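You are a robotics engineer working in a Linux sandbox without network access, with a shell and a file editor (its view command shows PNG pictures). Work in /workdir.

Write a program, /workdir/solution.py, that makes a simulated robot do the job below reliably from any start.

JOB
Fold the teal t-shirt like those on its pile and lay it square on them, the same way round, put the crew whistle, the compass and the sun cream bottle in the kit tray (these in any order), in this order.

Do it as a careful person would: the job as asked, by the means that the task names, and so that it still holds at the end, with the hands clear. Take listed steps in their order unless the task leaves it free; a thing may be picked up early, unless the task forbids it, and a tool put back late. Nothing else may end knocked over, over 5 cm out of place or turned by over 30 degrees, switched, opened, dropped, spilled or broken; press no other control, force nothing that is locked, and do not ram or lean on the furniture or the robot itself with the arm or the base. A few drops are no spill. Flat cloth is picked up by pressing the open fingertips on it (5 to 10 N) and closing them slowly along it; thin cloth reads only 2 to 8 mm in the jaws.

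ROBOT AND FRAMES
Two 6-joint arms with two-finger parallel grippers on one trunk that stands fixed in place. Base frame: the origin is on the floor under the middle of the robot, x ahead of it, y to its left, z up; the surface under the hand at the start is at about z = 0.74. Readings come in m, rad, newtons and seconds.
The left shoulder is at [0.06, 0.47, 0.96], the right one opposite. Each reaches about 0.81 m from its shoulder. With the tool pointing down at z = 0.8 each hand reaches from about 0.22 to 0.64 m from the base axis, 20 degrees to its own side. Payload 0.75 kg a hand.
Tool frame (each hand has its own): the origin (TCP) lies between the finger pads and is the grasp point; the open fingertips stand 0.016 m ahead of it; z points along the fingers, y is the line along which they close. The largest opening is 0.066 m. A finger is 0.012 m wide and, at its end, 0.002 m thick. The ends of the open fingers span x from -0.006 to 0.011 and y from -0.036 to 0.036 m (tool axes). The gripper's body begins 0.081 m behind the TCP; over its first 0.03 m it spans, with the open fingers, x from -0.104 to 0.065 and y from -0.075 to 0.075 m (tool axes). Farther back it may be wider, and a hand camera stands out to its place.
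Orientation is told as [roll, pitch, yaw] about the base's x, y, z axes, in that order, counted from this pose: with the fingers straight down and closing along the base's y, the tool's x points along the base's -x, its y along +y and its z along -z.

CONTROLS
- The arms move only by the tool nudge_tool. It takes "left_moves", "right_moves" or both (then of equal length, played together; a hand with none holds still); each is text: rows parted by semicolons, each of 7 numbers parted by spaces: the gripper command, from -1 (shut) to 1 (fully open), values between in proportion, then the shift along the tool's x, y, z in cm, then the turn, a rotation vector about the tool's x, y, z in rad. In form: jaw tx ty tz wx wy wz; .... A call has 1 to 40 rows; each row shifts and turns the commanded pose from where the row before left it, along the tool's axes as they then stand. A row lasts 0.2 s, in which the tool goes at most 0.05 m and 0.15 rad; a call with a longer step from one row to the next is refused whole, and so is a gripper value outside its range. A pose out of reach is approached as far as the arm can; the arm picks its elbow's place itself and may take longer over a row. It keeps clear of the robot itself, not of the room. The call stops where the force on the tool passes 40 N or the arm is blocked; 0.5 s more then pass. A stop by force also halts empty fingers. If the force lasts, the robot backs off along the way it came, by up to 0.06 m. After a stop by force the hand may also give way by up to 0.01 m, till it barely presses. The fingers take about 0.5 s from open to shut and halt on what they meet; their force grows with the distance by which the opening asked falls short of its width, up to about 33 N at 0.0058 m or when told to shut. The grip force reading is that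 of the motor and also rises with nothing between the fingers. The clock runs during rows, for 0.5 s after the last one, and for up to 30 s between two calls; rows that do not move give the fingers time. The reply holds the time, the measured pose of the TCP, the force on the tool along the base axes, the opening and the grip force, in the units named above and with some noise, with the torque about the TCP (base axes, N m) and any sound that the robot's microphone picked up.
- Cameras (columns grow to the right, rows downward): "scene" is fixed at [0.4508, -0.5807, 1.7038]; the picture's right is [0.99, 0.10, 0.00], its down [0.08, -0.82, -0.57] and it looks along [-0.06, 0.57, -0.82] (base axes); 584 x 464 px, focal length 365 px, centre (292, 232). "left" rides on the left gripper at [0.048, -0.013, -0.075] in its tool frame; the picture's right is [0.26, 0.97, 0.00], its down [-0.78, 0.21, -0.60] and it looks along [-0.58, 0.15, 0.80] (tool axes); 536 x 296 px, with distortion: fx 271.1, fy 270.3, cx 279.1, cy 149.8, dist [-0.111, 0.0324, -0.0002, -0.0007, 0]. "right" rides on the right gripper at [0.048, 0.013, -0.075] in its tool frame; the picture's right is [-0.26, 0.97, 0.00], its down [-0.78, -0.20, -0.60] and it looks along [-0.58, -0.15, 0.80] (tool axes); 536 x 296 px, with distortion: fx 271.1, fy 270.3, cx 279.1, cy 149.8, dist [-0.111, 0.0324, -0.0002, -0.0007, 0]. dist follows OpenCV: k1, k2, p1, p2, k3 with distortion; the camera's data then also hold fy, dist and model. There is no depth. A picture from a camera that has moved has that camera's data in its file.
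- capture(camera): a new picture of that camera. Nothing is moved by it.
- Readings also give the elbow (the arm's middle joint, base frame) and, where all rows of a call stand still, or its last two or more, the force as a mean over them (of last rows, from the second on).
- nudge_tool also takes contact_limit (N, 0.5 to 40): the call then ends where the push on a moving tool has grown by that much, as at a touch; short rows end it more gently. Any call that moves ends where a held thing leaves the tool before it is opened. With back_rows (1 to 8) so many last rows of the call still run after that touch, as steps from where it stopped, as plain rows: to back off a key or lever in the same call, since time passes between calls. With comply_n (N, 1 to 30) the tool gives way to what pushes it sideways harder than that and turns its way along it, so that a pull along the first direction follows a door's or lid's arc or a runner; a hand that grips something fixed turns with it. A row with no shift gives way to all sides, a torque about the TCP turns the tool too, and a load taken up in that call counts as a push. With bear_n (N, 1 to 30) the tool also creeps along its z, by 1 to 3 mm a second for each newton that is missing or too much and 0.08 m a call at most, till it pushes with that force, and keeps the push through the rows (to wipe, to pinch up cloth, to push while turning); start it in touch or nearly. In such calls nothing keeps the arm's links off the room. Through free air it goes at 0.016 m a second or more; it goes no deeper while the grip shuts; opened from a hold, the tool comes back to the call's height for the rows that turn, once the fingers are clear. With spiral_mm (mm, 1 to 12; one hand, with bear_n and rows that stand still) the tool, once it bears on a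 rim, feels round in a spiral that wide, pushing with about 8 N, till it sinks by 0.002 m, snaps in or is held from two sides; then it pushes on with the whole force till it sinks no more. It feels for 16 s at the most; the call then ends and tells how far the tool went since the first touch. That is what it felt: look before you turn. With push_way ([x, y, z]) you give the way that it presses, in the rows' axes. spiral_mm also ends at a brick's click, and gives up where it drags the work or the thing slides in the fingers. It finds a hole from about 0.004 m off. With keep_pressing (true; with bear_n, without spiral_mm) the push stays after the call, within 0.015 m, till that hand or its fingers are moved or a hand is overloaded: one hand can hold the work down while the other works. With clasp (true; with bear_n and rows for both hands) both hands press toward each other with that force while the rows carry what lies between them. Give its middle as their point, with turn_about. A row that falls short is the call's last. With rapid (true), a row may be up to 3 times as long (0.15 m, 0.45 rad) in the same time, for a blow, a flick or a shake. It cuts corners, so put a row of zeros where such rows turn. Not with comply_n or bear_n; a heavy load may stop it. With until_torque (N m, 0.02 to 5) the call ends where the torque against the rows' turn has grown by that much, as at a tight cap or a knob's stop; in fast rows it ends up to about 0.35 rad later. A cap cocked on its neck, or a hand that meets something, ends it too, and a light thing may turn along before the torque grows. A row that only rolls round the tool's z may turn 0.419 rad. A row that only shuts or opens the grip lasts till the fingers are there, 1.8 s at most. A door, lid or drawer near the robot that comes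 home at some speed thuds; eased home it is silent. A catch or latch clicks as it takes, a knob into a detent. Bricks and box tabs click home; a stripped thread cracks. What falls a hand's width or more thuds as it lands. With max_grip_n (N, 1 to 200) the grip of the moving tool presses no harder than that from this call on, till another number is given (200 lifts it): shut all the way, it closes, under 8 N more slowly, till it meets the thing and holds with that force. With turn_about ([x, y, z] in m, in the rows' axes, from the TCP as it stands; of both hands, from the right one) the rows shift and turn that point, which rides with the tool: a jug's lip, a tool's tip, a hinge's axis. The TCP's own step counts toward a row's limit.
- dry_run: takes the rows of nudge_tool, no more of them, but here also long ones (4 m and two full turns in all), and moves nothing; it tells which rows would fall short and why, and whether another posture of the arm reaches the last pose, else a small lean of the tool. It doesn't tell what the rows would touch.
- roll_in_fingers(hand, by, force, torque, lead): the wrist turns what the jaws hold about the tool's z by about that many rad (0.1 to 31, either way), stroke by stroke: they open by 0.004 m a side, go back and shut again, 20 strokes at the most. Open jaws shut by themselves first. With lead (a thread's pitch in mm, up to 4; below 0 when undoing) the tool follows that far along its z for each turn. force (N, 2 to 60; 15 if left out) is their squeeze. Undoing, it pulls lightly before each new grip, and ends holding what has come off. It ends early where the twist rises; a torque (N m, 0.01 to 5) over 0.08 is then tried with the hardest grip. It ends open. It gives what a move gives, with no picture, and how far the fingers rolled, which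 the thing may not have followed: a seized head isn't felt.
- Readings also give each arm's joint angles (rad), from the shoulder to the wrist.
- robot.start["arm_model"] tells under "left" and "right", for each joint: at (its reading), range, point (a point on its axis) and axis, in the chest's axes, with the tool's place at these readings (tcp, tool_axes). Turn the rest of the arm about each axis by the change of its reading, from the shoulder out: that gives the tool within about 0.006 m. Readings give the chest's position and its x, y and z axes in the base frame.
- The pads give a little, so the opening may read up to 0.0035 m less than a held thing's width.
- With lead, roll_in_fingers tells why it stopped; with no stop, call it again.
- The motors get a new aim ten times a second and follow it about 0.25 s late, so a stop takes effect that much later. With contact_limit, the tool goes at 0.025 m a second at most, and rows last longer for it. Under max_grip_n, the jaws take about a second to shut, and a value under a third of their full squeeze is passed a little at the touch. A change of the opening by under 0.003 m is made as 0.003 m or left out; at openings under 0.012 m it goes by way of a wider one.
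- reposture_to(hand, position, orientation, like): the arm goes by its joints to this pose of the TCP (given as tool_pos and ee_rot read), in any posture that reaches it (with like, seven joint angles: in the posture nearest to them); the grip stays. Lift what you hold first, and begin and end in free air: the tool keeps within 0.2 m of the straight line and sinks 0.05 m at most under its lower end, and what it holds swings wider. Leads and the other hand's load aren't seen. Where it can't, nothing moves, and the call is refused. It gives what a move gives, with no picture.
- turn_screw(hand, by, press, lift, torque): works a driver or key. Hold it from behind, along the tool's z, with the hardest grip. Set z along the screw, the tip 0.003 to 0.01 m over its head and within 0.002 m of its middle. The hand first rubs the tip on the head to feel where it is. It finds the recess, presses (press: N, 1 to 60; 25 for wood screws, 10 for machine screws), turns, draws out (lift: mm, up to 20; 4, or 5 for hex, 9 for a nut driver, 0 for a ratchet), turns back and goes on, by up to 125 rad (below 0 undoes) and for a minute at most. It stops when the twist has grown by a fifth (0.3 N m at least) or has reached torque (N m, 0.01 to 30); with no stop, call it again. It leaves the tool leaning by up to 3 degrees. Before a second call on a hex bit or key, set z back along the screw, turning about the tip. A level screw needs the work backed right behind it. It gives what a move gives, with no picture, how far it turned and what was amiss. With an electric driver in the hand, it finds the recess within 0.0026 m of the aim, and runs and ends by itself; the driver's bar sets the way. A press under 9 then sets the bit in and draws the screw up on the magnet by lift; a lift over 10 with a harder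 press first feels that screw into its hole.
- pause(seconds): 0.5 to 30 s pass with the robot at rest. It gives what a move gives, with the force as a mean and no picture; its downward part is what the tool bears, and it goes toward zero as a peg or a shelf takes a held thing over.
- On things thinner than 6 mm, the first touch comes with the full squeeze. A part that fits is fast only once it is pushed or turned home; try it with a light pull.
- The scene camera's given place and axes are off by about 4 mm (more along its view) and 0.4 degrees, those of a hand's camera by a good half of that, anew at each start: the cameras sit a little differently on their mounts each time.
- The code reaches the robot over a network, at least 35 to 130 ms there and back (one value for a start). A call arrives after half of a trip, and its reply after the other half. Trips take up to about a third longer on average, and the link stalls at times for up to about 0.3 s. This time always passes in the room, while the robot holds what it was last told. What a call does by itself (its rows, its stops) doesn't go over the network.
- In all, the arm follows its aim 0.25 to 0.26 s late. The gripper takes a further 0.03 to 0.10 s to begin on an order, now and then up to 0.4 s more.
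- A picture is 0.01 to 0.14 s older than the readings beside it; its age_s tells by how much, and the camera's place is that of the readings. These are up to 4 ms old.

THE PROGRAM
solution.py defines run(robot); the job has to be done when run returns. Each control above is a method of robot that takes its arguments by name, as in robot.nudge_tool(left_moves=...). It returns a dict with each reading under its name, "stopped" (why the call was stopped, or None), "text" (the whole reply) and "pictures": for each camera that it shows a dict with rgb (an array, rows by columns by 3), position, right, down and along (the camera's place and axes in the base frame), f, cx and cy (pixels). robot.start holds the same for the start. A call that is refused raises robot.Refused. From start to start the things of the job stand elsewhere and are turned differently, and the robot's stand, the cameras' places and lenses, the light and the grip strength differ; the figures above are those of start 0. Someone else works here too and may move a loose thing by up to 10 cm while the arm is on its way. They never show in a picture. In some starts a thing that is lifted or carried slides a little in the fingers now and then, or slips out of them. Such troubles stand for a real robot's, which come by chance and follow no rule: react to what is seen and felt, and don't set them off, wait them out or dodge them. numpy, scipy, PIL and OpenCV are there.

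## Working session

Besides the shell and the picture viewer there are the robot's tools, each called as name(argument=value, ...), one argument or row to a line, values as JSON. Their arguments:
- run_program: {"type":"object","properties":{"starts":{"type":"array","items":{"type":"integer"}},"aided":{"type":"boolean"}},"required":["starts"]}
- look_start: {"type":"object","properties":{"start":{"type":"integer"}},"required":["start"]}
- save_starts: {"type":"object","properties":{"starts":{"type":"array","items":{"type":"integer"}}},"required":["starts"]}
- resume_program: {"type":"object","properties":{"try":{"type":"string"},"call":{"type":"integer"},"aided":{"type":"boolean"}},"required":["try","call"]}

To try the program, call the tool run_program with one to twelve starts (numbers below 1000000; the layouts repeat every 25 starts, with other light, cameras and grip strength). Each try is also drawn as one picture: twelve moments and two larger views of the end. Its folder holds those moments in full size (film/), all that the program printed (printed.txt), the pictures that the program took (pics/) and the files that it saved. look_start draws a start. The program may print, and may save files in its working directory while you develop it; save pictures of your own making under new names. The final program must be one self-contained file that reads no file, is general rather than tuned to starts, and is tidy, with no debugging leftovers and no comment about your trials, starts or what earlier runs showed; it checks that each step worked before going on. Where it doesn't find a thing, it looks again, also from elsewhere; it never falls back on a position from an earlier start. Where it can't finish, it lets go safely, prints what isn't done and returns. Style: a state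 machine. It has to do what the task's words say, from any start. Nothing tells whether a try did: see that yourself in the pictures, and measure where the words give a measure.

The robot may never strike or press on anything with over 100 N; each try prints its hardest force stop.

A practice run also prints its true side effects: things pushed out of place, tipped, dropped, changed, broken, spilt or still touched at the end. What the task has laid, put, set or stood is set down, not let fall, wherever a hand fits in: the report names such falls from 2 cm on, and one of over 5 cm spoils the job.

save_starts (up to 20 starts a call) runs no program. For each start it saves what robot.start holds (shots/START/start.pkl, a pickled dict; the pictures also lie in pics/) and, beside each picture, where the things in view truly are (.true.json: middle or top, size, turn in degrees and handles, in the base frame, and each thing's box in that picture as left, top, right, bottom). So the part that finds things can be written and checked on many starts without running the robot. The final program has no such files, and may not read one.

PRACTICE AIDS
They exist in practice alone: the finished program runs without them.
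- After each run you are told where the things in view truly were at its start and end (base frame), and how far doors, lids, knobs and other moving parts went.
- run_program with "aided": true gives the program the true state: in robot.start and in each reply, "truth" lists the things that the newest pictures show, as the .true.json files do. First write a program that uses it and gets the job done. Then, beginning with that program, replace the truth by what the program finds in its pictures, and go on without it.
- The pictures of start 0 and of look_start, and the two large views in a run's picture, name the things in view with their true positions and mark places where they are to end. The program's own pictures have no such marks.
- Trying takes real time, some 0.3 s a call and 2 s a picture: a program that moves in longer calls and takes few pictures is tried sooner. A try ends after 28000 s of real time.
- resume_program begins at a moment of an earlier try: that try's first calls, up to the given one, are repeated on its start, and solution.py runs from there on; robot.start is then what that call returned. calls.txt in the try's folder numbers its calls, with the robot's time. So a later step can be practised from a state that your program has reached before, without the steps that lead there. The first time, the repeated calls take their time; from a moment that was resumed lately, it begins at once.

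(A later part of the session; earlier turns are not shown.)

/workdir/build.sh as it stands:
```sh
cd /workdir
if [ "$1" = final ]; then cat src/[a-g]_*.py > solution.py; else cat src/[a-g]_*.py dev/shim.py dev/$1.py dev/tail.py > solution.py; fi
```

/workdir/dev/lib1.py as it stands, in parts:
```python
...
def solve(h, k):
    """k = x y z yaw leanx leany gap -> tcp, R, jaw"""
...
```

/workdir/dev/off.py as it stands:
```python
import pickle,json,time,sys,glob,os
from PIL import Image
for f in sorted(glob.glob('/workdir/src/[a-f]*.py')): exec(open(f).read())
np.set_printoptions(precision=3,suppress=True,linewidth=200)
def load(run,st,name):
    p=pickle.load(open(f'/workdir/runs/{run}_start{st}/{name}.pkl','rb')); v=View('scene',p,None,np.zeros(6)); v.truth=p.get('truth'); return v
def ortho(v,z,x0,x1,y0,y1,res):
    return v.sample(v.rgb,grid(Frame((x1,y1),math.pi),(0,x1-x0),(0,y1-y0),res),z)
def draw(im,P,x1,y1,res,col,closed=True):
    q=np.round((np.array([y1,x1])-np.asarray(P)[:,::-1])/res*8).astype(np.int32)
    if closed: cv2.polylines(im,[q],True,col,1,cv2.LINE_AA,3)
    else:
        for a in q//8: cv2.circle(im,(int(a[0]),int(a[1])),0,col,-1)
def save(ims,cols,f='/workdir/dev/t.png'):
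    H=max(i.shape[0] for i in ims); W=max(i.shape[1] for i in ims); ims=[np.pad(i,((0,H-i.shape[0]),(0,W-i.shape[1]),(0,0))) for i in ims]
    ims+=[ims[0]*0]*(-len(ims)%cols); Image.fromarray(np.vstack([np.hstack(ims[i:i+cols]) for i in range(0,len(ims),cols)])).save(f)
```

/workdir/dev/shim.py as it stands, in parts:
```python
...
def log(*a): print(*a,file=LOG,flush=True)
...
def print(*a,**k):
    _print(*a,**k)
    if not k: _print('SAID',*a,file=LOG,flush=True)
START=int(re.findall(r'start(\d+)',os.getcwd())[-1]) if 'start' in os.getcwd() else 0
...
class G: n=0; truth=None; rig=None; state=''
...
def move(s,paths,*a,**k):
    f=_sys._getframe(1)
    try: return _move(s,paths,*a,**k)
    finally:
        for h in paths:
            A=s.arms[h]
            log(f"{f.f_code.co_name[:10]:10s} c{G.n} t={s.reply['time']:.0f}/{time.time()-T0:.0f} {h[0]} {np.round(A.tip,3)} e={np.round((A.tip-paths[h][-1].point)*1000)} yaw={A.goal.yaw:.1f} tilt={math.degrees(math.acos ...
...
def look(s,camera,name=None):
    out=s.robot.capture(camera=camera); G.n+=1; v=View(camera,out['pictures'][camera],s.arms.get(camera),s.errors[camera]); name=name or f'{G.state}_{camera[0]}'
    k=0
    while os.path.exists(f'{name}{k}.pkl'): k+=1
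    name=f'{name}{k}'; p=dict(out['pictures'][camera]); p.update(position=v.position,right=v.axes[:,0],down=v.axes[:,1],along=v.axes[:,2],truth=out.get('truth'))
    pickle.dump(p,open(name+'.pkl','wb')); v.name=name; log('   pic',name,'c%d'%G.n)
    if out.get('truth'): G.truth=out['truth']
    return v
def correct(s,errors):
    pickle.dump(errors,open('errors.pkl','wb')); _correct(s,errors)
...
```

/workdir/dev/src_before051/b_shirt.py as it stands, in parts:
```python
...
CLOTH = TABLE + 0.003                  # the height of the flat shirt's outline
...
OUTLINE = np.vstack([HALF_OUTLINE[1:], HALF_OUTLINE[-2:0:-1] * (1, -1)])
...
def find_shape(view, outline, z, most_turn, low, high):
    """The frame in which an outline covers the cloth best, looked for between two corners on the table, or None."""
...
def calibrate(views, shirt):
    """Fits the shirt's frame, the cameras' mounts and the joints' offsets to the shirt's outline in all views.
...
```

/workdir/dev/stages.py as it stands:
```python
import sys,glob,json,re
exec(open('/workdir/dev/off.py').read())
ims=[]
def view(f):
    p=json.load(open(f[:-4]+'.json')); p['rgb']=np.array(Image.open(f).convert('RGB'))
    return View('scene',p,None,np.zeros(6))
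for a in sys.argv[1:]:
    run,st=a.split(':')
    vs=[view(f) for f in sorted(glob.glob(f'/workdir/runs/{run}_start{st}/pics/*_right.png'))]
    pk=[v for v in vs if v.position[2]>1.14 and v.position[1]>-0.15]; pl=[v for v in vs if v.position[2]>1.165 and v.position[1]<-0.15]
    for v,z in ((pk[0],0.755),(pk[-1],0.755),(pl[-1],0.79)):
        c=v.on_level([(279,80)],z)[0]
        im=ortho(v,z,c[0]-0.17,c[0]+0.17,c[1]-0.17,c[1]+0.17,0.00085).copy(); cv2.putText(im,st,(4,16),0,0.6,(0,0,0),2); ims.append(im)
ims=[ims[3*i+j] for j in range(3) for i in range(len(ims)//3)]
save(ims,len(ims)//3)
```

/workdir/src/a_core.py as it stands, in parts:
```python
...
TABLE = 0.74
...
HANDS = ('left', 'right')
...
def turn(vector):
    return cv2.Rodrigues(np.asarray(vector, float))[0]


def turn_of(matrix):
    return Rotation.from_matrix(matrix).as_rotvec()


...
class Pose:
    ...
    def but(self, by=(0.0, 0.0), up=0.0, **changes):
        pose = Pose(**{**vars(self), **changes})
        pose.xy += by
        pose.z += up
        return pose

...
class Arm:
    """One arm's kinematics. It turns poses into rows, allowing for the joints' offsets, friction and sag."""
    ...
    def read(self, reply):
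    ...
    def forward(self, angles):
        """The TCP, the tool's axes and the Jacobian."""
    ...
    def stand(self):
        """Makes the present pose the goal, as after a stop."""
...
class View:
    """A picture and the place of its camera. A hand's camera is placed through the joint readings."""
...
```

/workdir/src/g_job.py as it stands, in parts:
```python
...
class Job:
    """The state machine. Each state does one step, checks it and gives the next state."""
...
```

```bash
cd /workdir && python3 dev/stages.py 057:848 057:842 057:853 057:846 && cp dev/t.png dev/t2.png; ls runs/057_start842/pics | grep png | tail -22; sed -n 105,150p runs/057_start842/calls.txt
```

```text
107_right.png
110_left.png
113_left.png
116_left.png
127_left.png
130_left.png
142_left.png
145_left.png
147_left.png
165_left.png
167_left.png
169_left.png
182_left.png
185_right.png
187_right.png
192_right.png
202_left.png
204_left.png
207_left.png
213_left.png
215_left.png
222_left.png
105 191.1 s capture
106 192.2 s nudge_tool
107 193.2 s nudge_tool
108 194.7 s nudge_tool
109 196.8 s nudge_tool
110 198.8 s nudge_tool
111 199.6 s nudge_tool
112 202.2 s nudge_tool
113 203.2 s nudge_tool
114 205.9 s nudge_tool
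115 211.5 s nudge_tool
116 211.6 s capture
117 213.9 s nudge_tool
118 214.1 s capture
119 218.7 s nudge_tool
120 218.8 s capture
121 220.0 s nudge_tool
122 221.0 s nudge_tool
123 222.7 s nudge_tool
124 225.0 s nudge_tool
125 227.2 s nudge_tool
126 228.3 s nudge_tool
127 230.2 s nudge_tool
128 231.0 s nudge_tool
129 232.4 s nudge_tool
130 233.2 s nudge_tool
131 234.3 s nudge_tool
132 235.7 s nudge_tool
133 236.5 s nudge_tool
134 237.3 s nudge_tool
135 240.5 s nudge_tool
136 240.7 s capture
137 242.7 s nudge_tool
138 242.8 s capture
139 245.3 s nudge_tool
140 245.4 s capture
141 246.4 s nudge_tool
142 247.5 s nudge_tool
143 248.5 s nudge_tool
144 248.6 s dry_run
145 250.2 s nudge_tool
146 253.7 s nudge_tool
147 254.5 s nudge_tool
148 257.1 s nudge_tool
149 258.2 s nudge_tool
150 260.8 s nudge_tool
```

View /workdir/dev/t2.png

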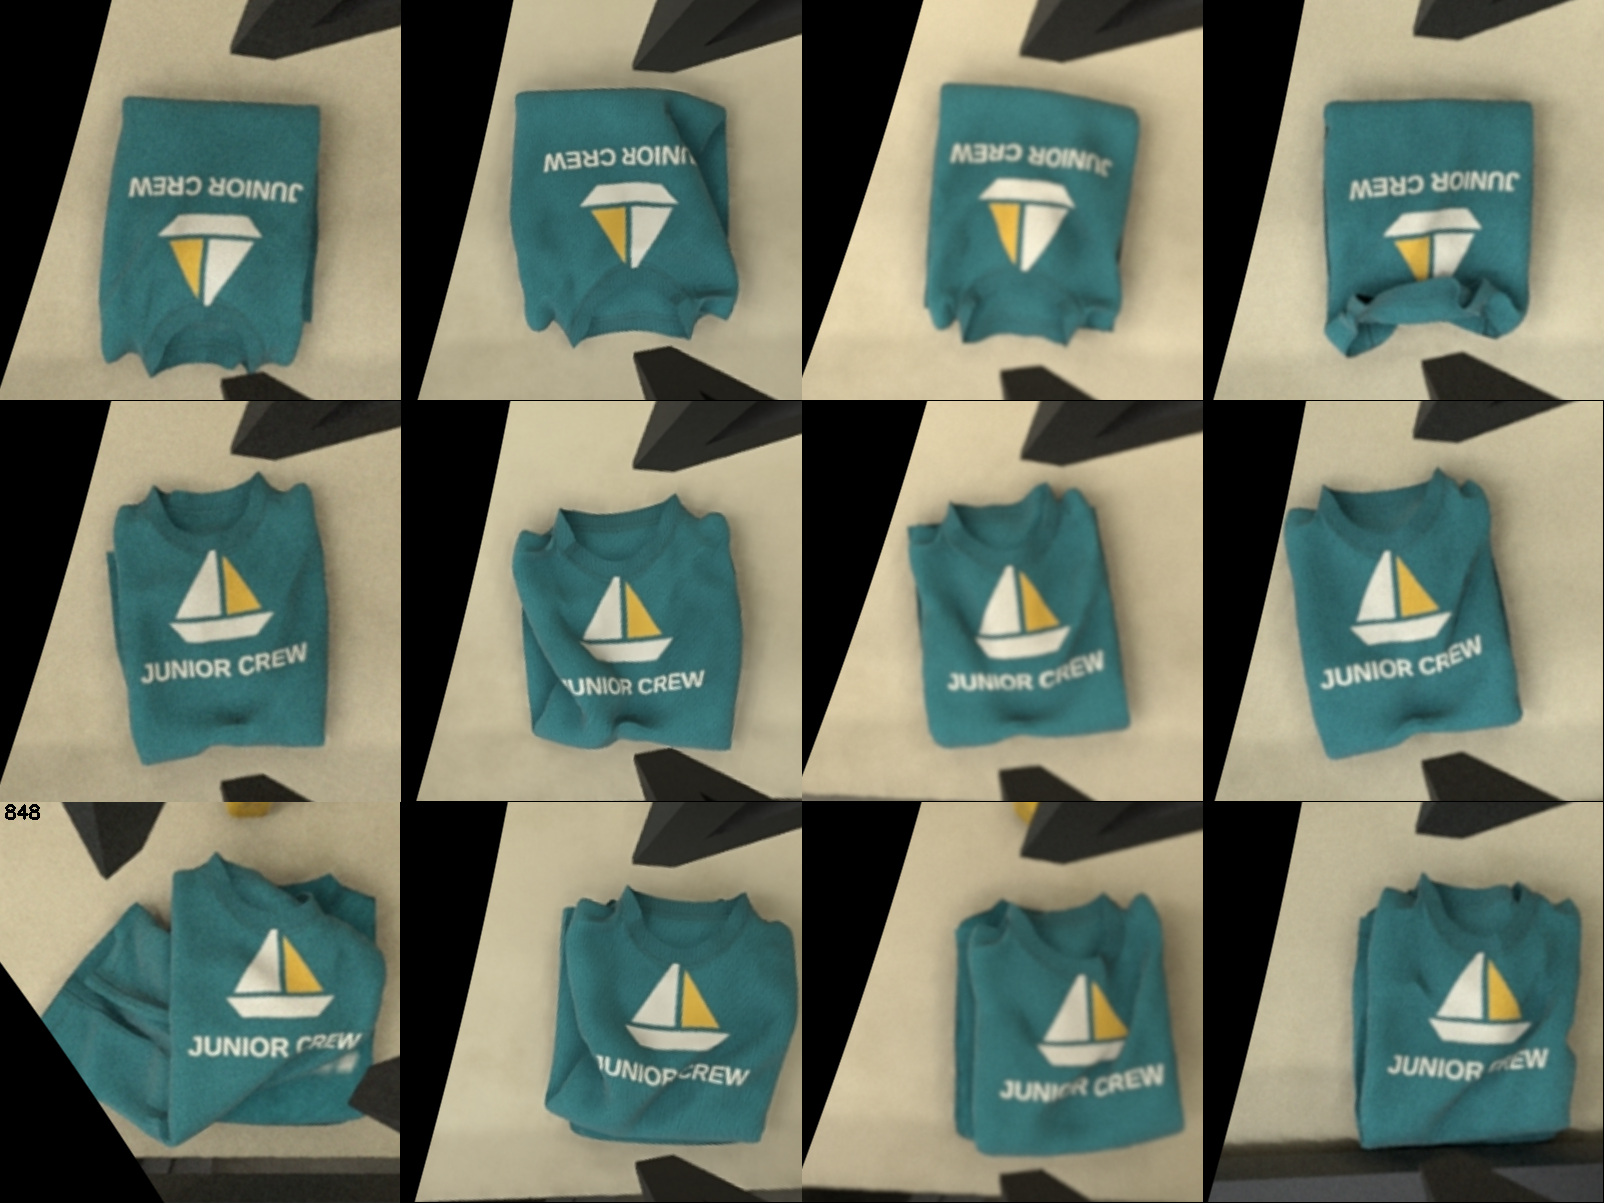

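```bash
cd /workdir && ls runs/*_start815/pics | grep png | head -20 | tr '\n' ' '; ls runs/057_start842/pics | grep png | head -20 | tr '\n' ' '; python3 - <<'E'
import cv2,glob,numpy as np
fs=['runs/057_start842/pics/%s.png'%n for n in ('110_left','142_left','147_left','165_left','167_left','169_left')]
def sh(d):
    a=sorted(glob.glob(d+'/pics/*.png')); return [f for f in a if 50<int(f.split('/')[-1][:3])<70]
for d in ['runs/057_start842',glob.glob('runs/*_start815')[0],'runs/057_start847']:
    fs+=sh(d)[:2]
ims=[]
for f in fs:
    im=cv2.imread(f); im=cv2.resize(im,(536,296)); cv2.putText(im,f.split('/')[1][-3:]+' '+f.split('/')[-1],(5,20),0,0.6,(0,0,255),2); ims.append(im)
ims=ims[:6]+ims[6::2]+ims[7::2]
cv2.imwrite('dev/t.png',np.vstack([np.hstack(ims[i:i+3]) for i in range(0,len(ims),3)]))
E
```

```text
000_left.png 000_right.png 000_scene.png 002_scene.png 004_left.png 005_right.png 008_left.png 009_right.png 011_left.png 012_right.png 015_left.png 016_right.png 038_left.png 039_right.png 058_left.png 060_right.png 076_right.png 079_right.png 081_right.png 095_right.png 000_left.png 000_right.png 000_scene.png 002_scene.png 004_left.png 005_right.png 008_left.png 009_right.png 011_left.png 012_right.png 015_left.png 016_right.png 037_left.png 038_right.png 057_left.png 059_right.png 074_right.png 077_right.png 079_right.png 093_right.png 
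```

View /workdir/dev/t.png

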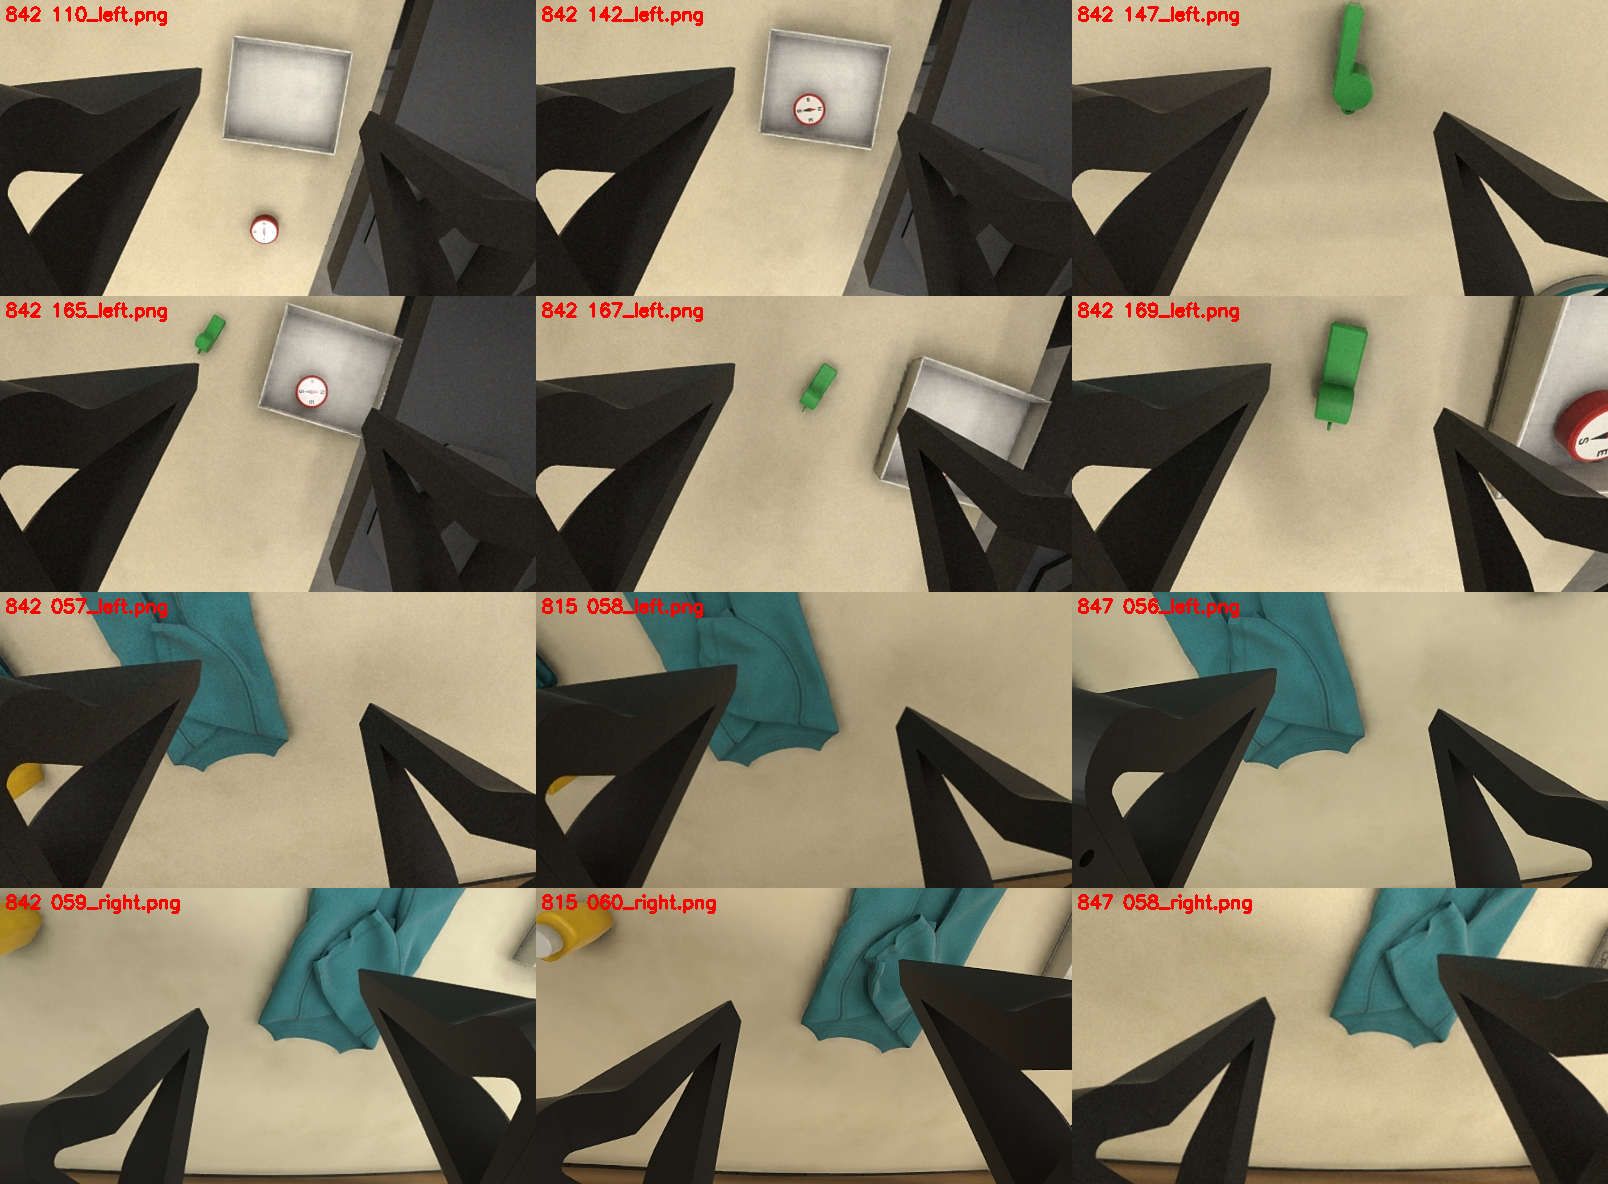

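```bash
cd /workdir && ls dev; cat dev/shim.py dev/full.py dev/tail.py; grep -l "def run" dev/*.py
```

```text
cal1.py
cal2.py
cal3.py
cal4.py
clear.py
col.py
e1.py
e10.py
e11.py
e12.py
e13.py
e14.py
e15.py
e16.py
e17.py
e18.py
e19.py
e2.py
e20.py
e21.py
e22.py
e3.py
e4.py
e5.py
e6.py
e7.py
e8.py
e9.py
ed.py
fake.py
fake2.py
faults2.py
faults_old.py
final_049.py
final_056.py
final_v1.py
fit.py
fit2.py
full.py
full_trayfault.py
gr.npy
gr.py
grid.py
hf.sh
hold.py
items.py
kin.py
last.sh
lib0.py
lib1.py
lib2.py
logo.py
lp.py
lp2.py
m0.png
m1.png
m2.png
mont.py
montage.py
off.py
old_draw.py
old_flip.py
old_half.py
opt.py
ph.py
pics.py
pl.py
plat.py
pm.py
pr.py
pr2.py
probe.py
q.py
queue.txt
reach2.py
rect.py
reg.py
res.py
shim.py
show.py
shp.py
slid.py
slides.py
spots.py
src_before048
src_before051
src_v1
stacks.py
stages.py
sum.sh
sz.py
t.png
t1.png
t1.py
t2.png
t2.py
tail.py
tf.py
tl.py
tl2.py
tops.py
tr.py
tw.py
wid.py

# ================= dev shim
import os, re, time, pickle, traceback, sys as _sys
from PIL import Image
np.set_printoptions(precision=3, suppress=True, linewidth=200)
LOG=open('log.txt','w'); T0=time.time()
def log(*a): print(*a,file=LOG,flush=True)
_print=print
def print(*a,**k):
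    _print(*a,**k)
    if not k: _print('SAID',*a,file=LOG,flush=True)
START=int(re.findall(r'start(\d+)',os.getcwd())[-1]) if 'start' in os.getcwd() else 0
_move,_look,_take,_init,_correct,_clears=Rig.move,Rig.look,Rig.take,Rig.__init__,Rig.correct,Rig.clears_body
class G: n=0; truth=None; rig=None; state=''
def init(s,robot):
    if 'arm_model' not in robot.start: robot.start['arm_model']=pickle.load(open('/workdir/shots/0/start.pkl','rb'))['arm_model']
    _init(s,robot); G.truth=robot.start.get('truth'); G.rig=s
def take(s,reply):
    G.n+=1
    for l in reply['text'].split('\n'):
        if any(w in l for w in ('short','sound','heard','reach','body','thud')): log('      !',l[:230])
    if reply.get('stopped'): log('      ! STOP',reply['stopped'][:150])
    return _take(s,reply)
def move(s,paths,*a,**k):
    f=_sys._getframe(1)
    try: return _move(s,paths,*a,**k)
    finally:
        for h in paths:
            A=s.arms[h]
            log(f"{f.f_code.co_name[:10]:10s} c{G.n} t={s.reply['time']:.0f}/{time.time()-T0:.0f} {h[0]} {np.round(A.tip,3)} e={np.round((A.tip-paths[h][-1].point)*1000)} yaw={A.goal.yaw:.1f} tilt={math.degrees(math.acos(min(1,-A.axes[2,2]))):.0f} F={np.round(A.force)} gap={A.gap}")
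def clears(s,hand,pose):
    ok=_clears(s,hand,pose); G.n+=1
    if not ok: log('   body',pose.point,round(pose.yaw,2),pose.lean)
    return ok
def thing(name):
    c=[t for t in G.truth or [] if t['name']==name and 'centre' in t]
    return max(c,key=lambda t:t['centre'][2]) if c else None
def look(s,camera,name=None):
    out=s.robot.capture(camera=camera); G.n+=1; v=View(camera,out['pictures'][camera],s.arms.get(camera),s.errors[camera]); name=name or f'{G.state}_{camera[0]}'
    k=0
    while os.path.exists(f'{name}{k}.pkl'): k+=1
    name=f'{name}{k}'; p=dict(out['pictures'][camera]); p.update(position=v.position,right=v.axes[:,0],down=v.axes[:,1],along=v.axes[:,2],truth=out.get('truth'))
    pickle.dump(p,open(name+'.pkl','wb')); v.name=name; log('   pic',name,'c%d'%G.n)
    if out.get('truth'): G.truth=out['truth']
    return v
def correct(s,errors):
    pickle.dump(errors,open('errors.pkl','wb')); _correct(s,errors)
Rig.move,Rig.look,Rig.take,Rig.__init__,Rig.correct,Rig.clears_body=move,look,take,init,correct,clears
def spy(name,show):
    f=globals()[name]
    def g(*a,**k):
        r=f(*a,**k); t=show(r,*a)
        if t is not None: log('  ',name,t)
        return r
    globals()[name]=g
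fr=lambda f:'(%.3f,%.3f,%.2f)'%(*f.origin,f.angle)
spy('press_and_close',lambda r,rig,p:'PINCH %s %s'%(G.state,{h[0]:rig.arms[h].gap for h in p}))
spy('measure_packet',lambda r,v,g,z:'%s %s L=%.3f W=%.3f rel %s %.2f'%(v.name,fr(r.frame),r.length,r.width,g.local(r.frame.origin),wrap(r.frame.angle-g.angle)) if r else 'NONE')
spy('find_thing',lambda r,v,t,*a:'%s %s %s shape%d fit=%.2f view=%.2f'%(v.name,t.name[:7],fr(r.frame),t.shapes.index(r.shape),r.fit,r.in_view) if r else None)
spy('calibrate',lambda r,*a:'%s %s'%(fr(r[0]),{k:round(float(v),2) for k,v in r[2].items()}))
spy('lie_on_pile',lambda r,*a:'STACK %s'%(r,))
spy('pick_up',lambda r,rig,h,t,*a:'PICK %s tilt %.2f gap %s'%(t.name,r.grip[2],rig.arms[h].gap))
spy('fit_grip',lambda r,v,t,b,c,g:'GRIP %s was %s is %s fit %.2f truth %s'%(v.name,g*(1000,1000,57.3),np.round(r[0]*(1000,1000,57.3)),r[1],[(q['centre'],q['tilt'],q['foot_top_z']) for q in G.truth or [] if 'cream' in q['name']]))
def wrap_state(n):
    f=getattr(Job,n)
    def g(self):
        G.state=n; log('STATE',n,'c%d'%G.n)
        pickle.dump({k:(vars(v) if isinstance(v,Frame) else (vars(v.frame),v.length,v.width)) for k,v in vars(self).items() if isinstance(v,(Frame,Packet))},open(n+'_state.pk','wb'))
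        r=f(self)
        return r
    g.__name__=n; setattr(Job,n,g)
for n in 'find_shirt fold_hem fold_sleeves check_sleeves fold_in_half check_packet swing brush_collar stack check_stack find_thing pick_up pass_on put_in_tray check_tray'.split():
    if hasattr(Job,n): wrap_state(n)
_inv=Arm.inverse
def inv(s,pose,begin):
    a=_inv(s,pose,begin); tcp=s.place(pose)[0]
    if a is begin and np.linalg.norm(s.forward(a)[0]-tcp)>1e-4: print('NOCONV',G.state,_sys._getframe(1).f_code.co_name,s.name,tcp)
    return a
Arm.inverse=inv

_run=run
def run(robot):
    try: _run(robot)
    except Exception:
        import traceback; log('CRASH',traceback.format_exc())
dev/e1.py
dev/e10.py
dev/e11.py
dev/e12.py
dev/e13.py
dev/e14.py
dev/e15.py
dev/e16.py
dev/e17.py
dev/e18.py
dev/e19.py
dev/e2.py
dev/e20.py
dev/e21.py
dev/e22.py
dev/e3.py
dev/e4.py
dev/e5.py
dev/e6.py
dev/e7.py
dev/e8.py
dev/e9.py
dev/final_049.py
dev/final_056.py
dev/final_v1.py
dev/probe.py
dev/slid.py
dev/tail.py
```

```bash
cd /workdir && cat dev/e22.py dev/off.py; cat runs/057_start848/pics/096_right.json; ls runs/057_start842/film
```

```text
exec(open('/workdir/dev/res.py').read())
exec(open('/workdir/dev/opt.py').read())
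_pose=Pinch.pose
def pose(self,arm,height,gap=None):
    lean=self.lean; self.lean=lean-self.outward*SCOOP*(0 if gap is None else 1-gap/self.gap)
    try: return _pose(self,arm,height,gap)
    finally: self.lean=lean
Pinch.pose=pose
_src=open('/workdir/src/c_cloth.py').read(); _src=_src[_src.index('def press_and_close'):_src.index('def pinch_up')].replace('0, 5)','0, ROWS+1)'); exec(_src)
_src=open('/workdir/src/d_transfer.py').read(); _src=_src[_src.index('def draw_onto'):_src.index('def lie_on_pile')].replace('least=0.0057','least=0').replace('* 0.13','* LEAN').replace('force=11.5','force=FORCE').replace(', 0.044,',', INSET,').replace('inset + 0.018','inset + OUT'); exec(_src)
def run(robot):
    job=resumed(robot,RUN,'stack'); job.stack(); job.rig.look_down('right',job.pile.middle.at(0,0.04),1.2)
    lie(G.state,job.pile.middle)
import pickle,json,time,sys,glob,os
from PIL import Image
for f in sorted(glob.glob('/workdir/src/[a-f]*.py')): exec(open(f).read())
np.set_printoptions(precision=3,suppress=True,linewidth=200)
def load(run,st,name):
    p=pickle.load(open(f'/workdir/runs/{run}_start{st}/{name}.pkl','rb')); v=View('scene',p,None,np.zeros(6)); v.truth=p.get('truth'); return v
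def ortho(v,z,x0,x1,y0,y1,res):
    return v.sample(v.rgb,grid(Frame((x1,y1),math.pi),(0,x1-x0),(0,y1-y0),res),z)
def draw(im,P,x1,y1,res,col,closed=True):
    q=np.round((np.array([y1,x1])-np.asarray(P)[:,::-1])/res*8).astype(np.int32)
    if closed: cv2.polylines(im,[q],True,col,1,cv2.LINE_AA,3)
    else:
        for a in q//8: cv2.circle(im,(int(a[0]),int(a[1])),0,col,-1)
def save(ims,cols,f='/workdir/dev/t.png'):
    H=max(i.shape[0] for i in ims); W=max(i.shape[1] for i in ims); ims=[np.pad(i,((0,H-i.shape[0]),(0,W-i.shape[1]),(0,0))) for i in ims]
    ims+=[ims[0]*0]*(-len(ims)%cols); Image.fromarray(np.vstack([np.hstack(ims[i:i+cols]) for i in range(0,len(ims),cols)])).save(f)
{"position": [0.3597, 0.0559, 1.1709], "right": [0.9641, -0.264, -0.0301], "down": [-0.2544, -0.9496, 0.1826], "along": [-0.0768, -0.1684, -0.9828], "f": 271.1, "cx": 279.1, "cy": 149.8, "fy": 270.3, "dist": [-0.111, 0.0324, -0.0002, -0.0007, 0], "model": "radial", "age_s": 0.033}00_0s.png
01_16s.png
02_40s.png
03_57s.png
04_77s.png
05_96s.png
06_129s.png
07_160s.png
08_191s.png
09_227s.png
10_284s.png
11_331s.png
```

```bash
cd /workdir && cat dev/res.py dev/opt.py; ls shots | wc -l
```

```text
def resumed(robot,run,state):
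    d=f'/workdir/runs/{run}_start{START}/'; job=Job(robot); job.rig.correct(pickle.load(open(d+'errors.pkl','rb')))
    for a in job.rig.arms.values(): a.stand()
    for k,v in pickle.load(open(d+state+'_state.pk','rb')).items():
        setattr(job,k,Frame(v['origin'],v['angle']) if isinstance(v,dict) else Packet(Frame(v[0]['origin'],v[0]['angle']),v[1],v[2]))
    G.state=state; return job
def lie(tag,F):
    S=thing('teal t-shirt')
    if not S: return log('LIE',tag,'none')
    P=thing('folded teal t-shirt'); C=np.array(S['corners'])[:,:2]; n=np.array(S['neck'][:2]); o=np.argsort(np.linalg.norm(C-n,axis=1)); f=C[o[2:]].mean(0)
    h=np.array(S['own_corners'])[:2,:2].mean(0); i=lambda x:' '.join('%d'%round(a) for a in np.ravel(F.local(x)*1000))
    C=C[np.argsort(np.arctan2(*(F.local(C)-F.local(C).mean(0)).T[::-1]))]
    log('LIE',tag,'tip',i(G.rig.arms['right'].tip),'| ang %+.2f'%wrap(math.atan2(*(n-f)[::-1])-F.angle),'fold',i(f),'neck',i(n),'hem',i(h),'C',i(C),'z',S['top_z'],'slab',i(np.array(P['centre'])) if P else '')
RUN='041'; ROWS=4; SCOOP=0.3; LEAN=0.13; FORCE=11.5; INSET=0.044; OUT=0.018; SIDE_GRIP=0.107
40
```

save_starts(
  starts=[848,842,853,815],
)

```text
shots/848: start.pkl, pics/000_scene.true.json, pics/000_right.true.json, pics/000_left.true.json
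shots/842: start.pkl, pics/000_scene.true.json, pics/000_right.true.json, pics/000_left.true.json
shots/853: start.pkl, pics/000_scene.true.json, pics/000_right.true.json, pics/000_left.true.json
shots/815: start.pkl, pics/000_scene.true.json, pics/000_right.true.json, pics/000_left.true.json
```

View /workdir/runs/057_start842/film/09_227s.png

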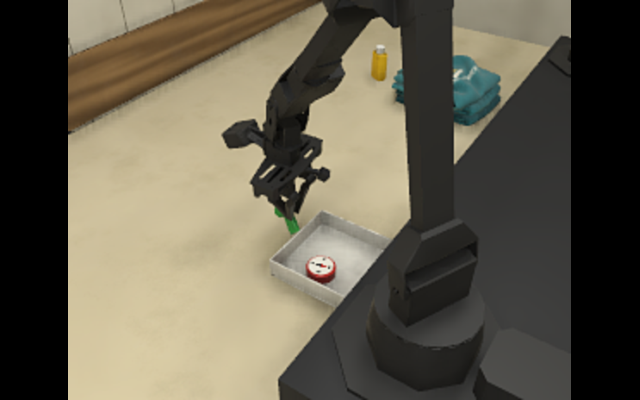

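```bash
cd /workdir && cat > dev/recal.py <<'E'
# rebuild the calibration of a final-build run from its pictures
import sys
exec(open('/workdir/dev/off.py').read())
run,st=sys.argv[1:3]
S=pickle.load(open(f'/workdir/shots/{st}/start.pkl','rb'))
arms={h:Arm(h,S) for h in HANDS}
errors={'scene':np.zeros(6),'left':np.zeros(12),'right':np.zeros(12)}
mount={h:View(h,S['pictures'][h],arms[h],errors[h]) for h in HANDS}
def view(f,errors=errors):
    cam=f.split('_')[-1][:-4]; p=json.load(open(f[:-4]+'.json')); p['rgb']=np.array(Image.open(f).convert('RGB'))
    if cam=='scene': return View(cam,p,None,errors[cam])
    A=arms[cam]; m=mount[cam]
    R=Rotation.from_matrix(np.array([p['right'],p['down'],p['along']]).T@np.linalg.inv(m.mount_axes)).as_matrix(); tcp=np.array(p['position'])-R@m.mount
    t0,R0,_=A.forward(A.angles); ang=A.angles.copy(); w=turn_of(R@R0.T)
    for s in list(np.linspace(0,1,30))+[1]*10:
        for _ in range(3):
            at,now,J=A.forward(ang); e=np.r_[t0+(tcp-t0)*s-at,turn_of(turn(w*s)@R0@now.T)]
            ang=ang+np.linalg.solve(J.T@J+1e-5*np.eye(6),J.T@e)
    A.readings,A.told_tcp,A.told_axes=ang,tcp,R
    return View(cam,p,A,errors[cam])
fs=sorted(glob.glob(f'/workdir/runs/{run}_start{st}/pics/*.png'))
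vs=[view(f) for f in fs[3:12]]
sh=find_shape(vs[0],OUTLINE,CLOTH,0.42,(0.1,-0.7),(0.95,0.7)); sh=calibrate(vs[:1],sh)[0]
sh,err,fits=calibrate(vs,sh); print(sh.origin,sh.angle,fits,err)
pickle.dump(err,open(f'/workdir/runs/{run}_start{st}/errors.pkl','wb'))
E
for s in 848 853 842; do python3 dev/recal.py 057 $s; done
cat > dev/e23.py <<'E'
exec(open('/workdir/dev/opt.py').read())
def run(robot):
    d=f'/workdir/runs/057_start{START}/'; job=Job(robot); rig=job.rig; rig.correct(pickle.load(open(d+'errors.pkl','rb')))
    for a in rig.arms.values(): a.stand()
    G.state='x'; arm=rig.arms['right']
    log('gap',arm.gap,arm.tip,arm.force)
    arm.goal=arm.goal.but(gap=0.0)
    rig.look('right')
    for z,by in ((0.015,0),(0.03,0),(0.05,0.005),(0.07,0.01),(0.07,-0.03),(0.09,-0.03)):
        rig.move({'right':[arm.goal.but(z=TABLE+z,by=(0,by),lean=(0,0))]},step=0.02); rig.look('right'); rig.look('scene')
E
bash build.sh e23; sed -n 78,88p runs/057_start848/calls.txt
```

```text
[0.227 0.047] 0.0017152068665563548 {'scene': np.float64(1.0), 'left': np.float64(1.0), 'right': np.float64(1.0)} {'scene': array([ 0.001, -0.002, -0.002, -0.001,  0.007, -0.007]), 'left': array([ 0.002,  0.002, -0.002,  0.001, -0.001, -0.002, -0.024, -0.006,  0.003,  0.063,  0.021,  0.129]), 'right': array([ 0.   ,  0.   , -0.   ,  0.001,  0.001, -0.   ,  0.015,  0.003,  0.007, -0.048, -0.007, -0.01 ])}
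[0.234 0.046] 0.00249074530738469 {'scene': np.float64(0.9947368421052631), 'left': np.float64(0.9656301145662848), 'right': np.float64(0.9964601769911504)} {'scene': array([-0.001, -0.005, -0.001,  0.002,  0.   ,  0.003]), 'left': array([-0.004, -0.003,  0.   ,  0.001, -0.001, -0.002,  0.013, -0.   ,  0.007, -0.021, -0.043,  0.006]), 'right': array([-0.001, -0.002, -0.001, -0.001,  0.001, -0.001, -0.001, -0.004,  0.005, -0.008, -0.022, -0.056])}
[0.236 0.053] 0.003355733168824344 {'scene': np.float64(0.9878048780487805), 'left': np.float64(0.9931506849315068), 'right': np.float64(0.9928057553956835)} {'scene': array([ 0.004, -0.004,  0.003,  0.004, -0.005,  0.001]), 'left': array([ 0.001, -0.002,  0.001,  0.   , -0.001,  0.   ,  0.019,  0.004, -0.004, -0.064, -0.036, -0.048]), 'right': array([ 0.002,  0.001,  0.001,  0.005,  0.001,  0.   ,  0.016,  0.002, -0.013, -0.015, -0.034,  0.041])}
78 135.8 s nudge_tool
79 135.8 s capture
80 139.8 s nudge_tool
81 140.6 s nudge_tool
82 142.4 s nudge_tool
83 143.2 s nudge_tool
84 145.1 s nudge_tool
85 150.9 s nudge_tool
86 151.9 s nudge_tool
87 153.7 s nudge_tool
88 157.1 s nudge_tool
```

resume_program(
  try="057_start848",
  call=84,
  aided=true,
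)

```text
start 848: the program ran to its end; ended at 152 s after 19 calls; force stops 0; side effects: crew tee is still touched; picture: runs/059_start848/film.png
truly, at the start (base frame, m): teal t-shirt middle [0.461, 0.05, 0.742], its own corners (two of the hem, then the upper outer ends) [[0.229, -0.117, 0.742], [0.23, 0.216, 0.742], [0.576, 0.302, 0.743], [0.576, -0.203, 0.743]], the middle of its top edge [0.664, 0.05, 0.742], 100% lying open; crew whistle middle [0.408, 0.544, 0.75], turned 62.0 degrees; kit tray top [0.547, 0.456, 0.744], turned -11.0 degrees; compass middle [0.262, 0.3, 0.749], turned -105.0 degrees; sun cream bottle middle [0.513, -0.271, 0.783], turned -86.0 degrees; kit tray middle [0.547, 0.456, 0.757], turned -11.0 degrees; folded teal t-shirt middle [0.331, -0.296, 0.771], turned -90.0 degrees; folded teal t-shirt middle [0.329, -0.294, 0.75], turned -93.0 degrees
truly, at the end (base frame, m): teal t-shirt middle [0.355, 0.024, 0.774], its own corners (two of the hem, then the upper outer ends) [[0.416, 0.095, 0.751], [0.426, 0.074, 0.749], [0.389, 0.042, 0.751], [0.38, -0.024, 0.812]], the middle of its top edge [0.455, 0.001, 0.752], 24% lying open; crew whistle middle [0.408, 0.544, 0.75], turned 62.0 degrees; kit tray top [0.547, 0.456, 0.744], turned -11.0 degrees; compass middle [0.262, 0.3, 0.749], turned -105.0 degrees; sun cream bottle middle [0.513, -0.271, 0.783], turned -86.0 degrees; folded teal t-shirt middle [0.331, -0.296, 0.771], turned -90.0 degrees; folded teal t-shirt middle [0.329, -0.294, 0.75], turned -93.0 degrees; kit tray middle [0.547, 0.456, 0.757], turned -11.0 degrees
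```

```bash
cd /workdir && cat runs/059_start848/log.txt | cut -c1-200; python3 - <<'E'
import cv2,glob,numpy as np
R=sorted(glob.glob('runs/059_start848/pics/*_right.png')); S=sorted(glob.glob('runs/059_start848/pics/*_scene.png')); print(R,S)
ims=[cv2.imread(f) for f in R[-7:]]
for f in S[-5:]:
    im=cv2.imread(f); ims.append(cv2.resize(im[170:318,130:398],(536,296),interpolation=cv2.INTER_CUBIC))
cv2.imwrite('dev/t.png',np.vstack([np.hstack(ims[i:i+3]) for i in range(0,len(ims),3)]))
E
```

```text
gap 0.0072 [0.366 0.018 0.744] [3.6 1.5 7.3]
   pic x_r0 c1
run        c2 t=147/836 r [0.364 0.017 0.748] e=[-2. -2. -7.] yaw=0.1 tilt=0 F=[-5. -7.  5.] gap=0.0067
   pic x_r1 c3
   pic x_s0 c4
run        c5 t=148/851 r [0.364 0.015 0.759] e=[ -2.  -3. -11.] yaw=0.1 tilt=1 F=[ 0. -0. -4.] gap=0.0065
   pic x_r2 c6
   pic x_s1 c7
run        c8 t=149/864 r [0.366 0.022 0.79 ] e=[ 0. -1.  0.] yaw=0.1 tilt=0 F=[ 0. -1. -4.] gap=0.0046
   pic x_r3 c9
   pic x_s2 c10
run        c11 t=150/877 r [0.366 0.034 0.814] e=[-0.  0.  4.] yaw=0.1 tilt=1 F=[ -7. -12.  -1.] gap=0.0046
   pic x_r4 c12
   pic x_s3 c13
run        c14 t=151/888 r [0.368 0.004 0.807] e=[ 2.  0. -3.] yaw=0.1 tilt=1 F=[ 7. 11. -2.] gap=0.0046
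   pic x_r5 c15
   pic x_s4 c16
run        c17 t=152/899 r [ 0.364 -0.027  0.829] e=[-2. -0. -1.] yaw=0.1 tilt=0 F=[ 7.  9. -2.] gap=0.0046
   pic x_r6 c18
   pic x_s5 c19
['runs/059_start848/pics/106_right.png', 'runs/059_start848/pics/108_right.png', 'runs/059_start848/pics/111_right.png', 'runs/059_start848/pics/114_right.png', 'runs/059_start848/pics/117_right.png', 'runs/059_start848/pics/120_right.png', 'runs/059_start848/pics/123_right.png'] ['runs/059_start848/pics/109_scene.png', 'runs/059_start848/pics/112_scene.png', 'runs/059_start848/pics/115_scene.png', 'runs/059_start848/pics/118_scene.png', 'runs/059_start848/pics/121_scene.png', 'runs/059_start848/pics/124_scene.png']
```

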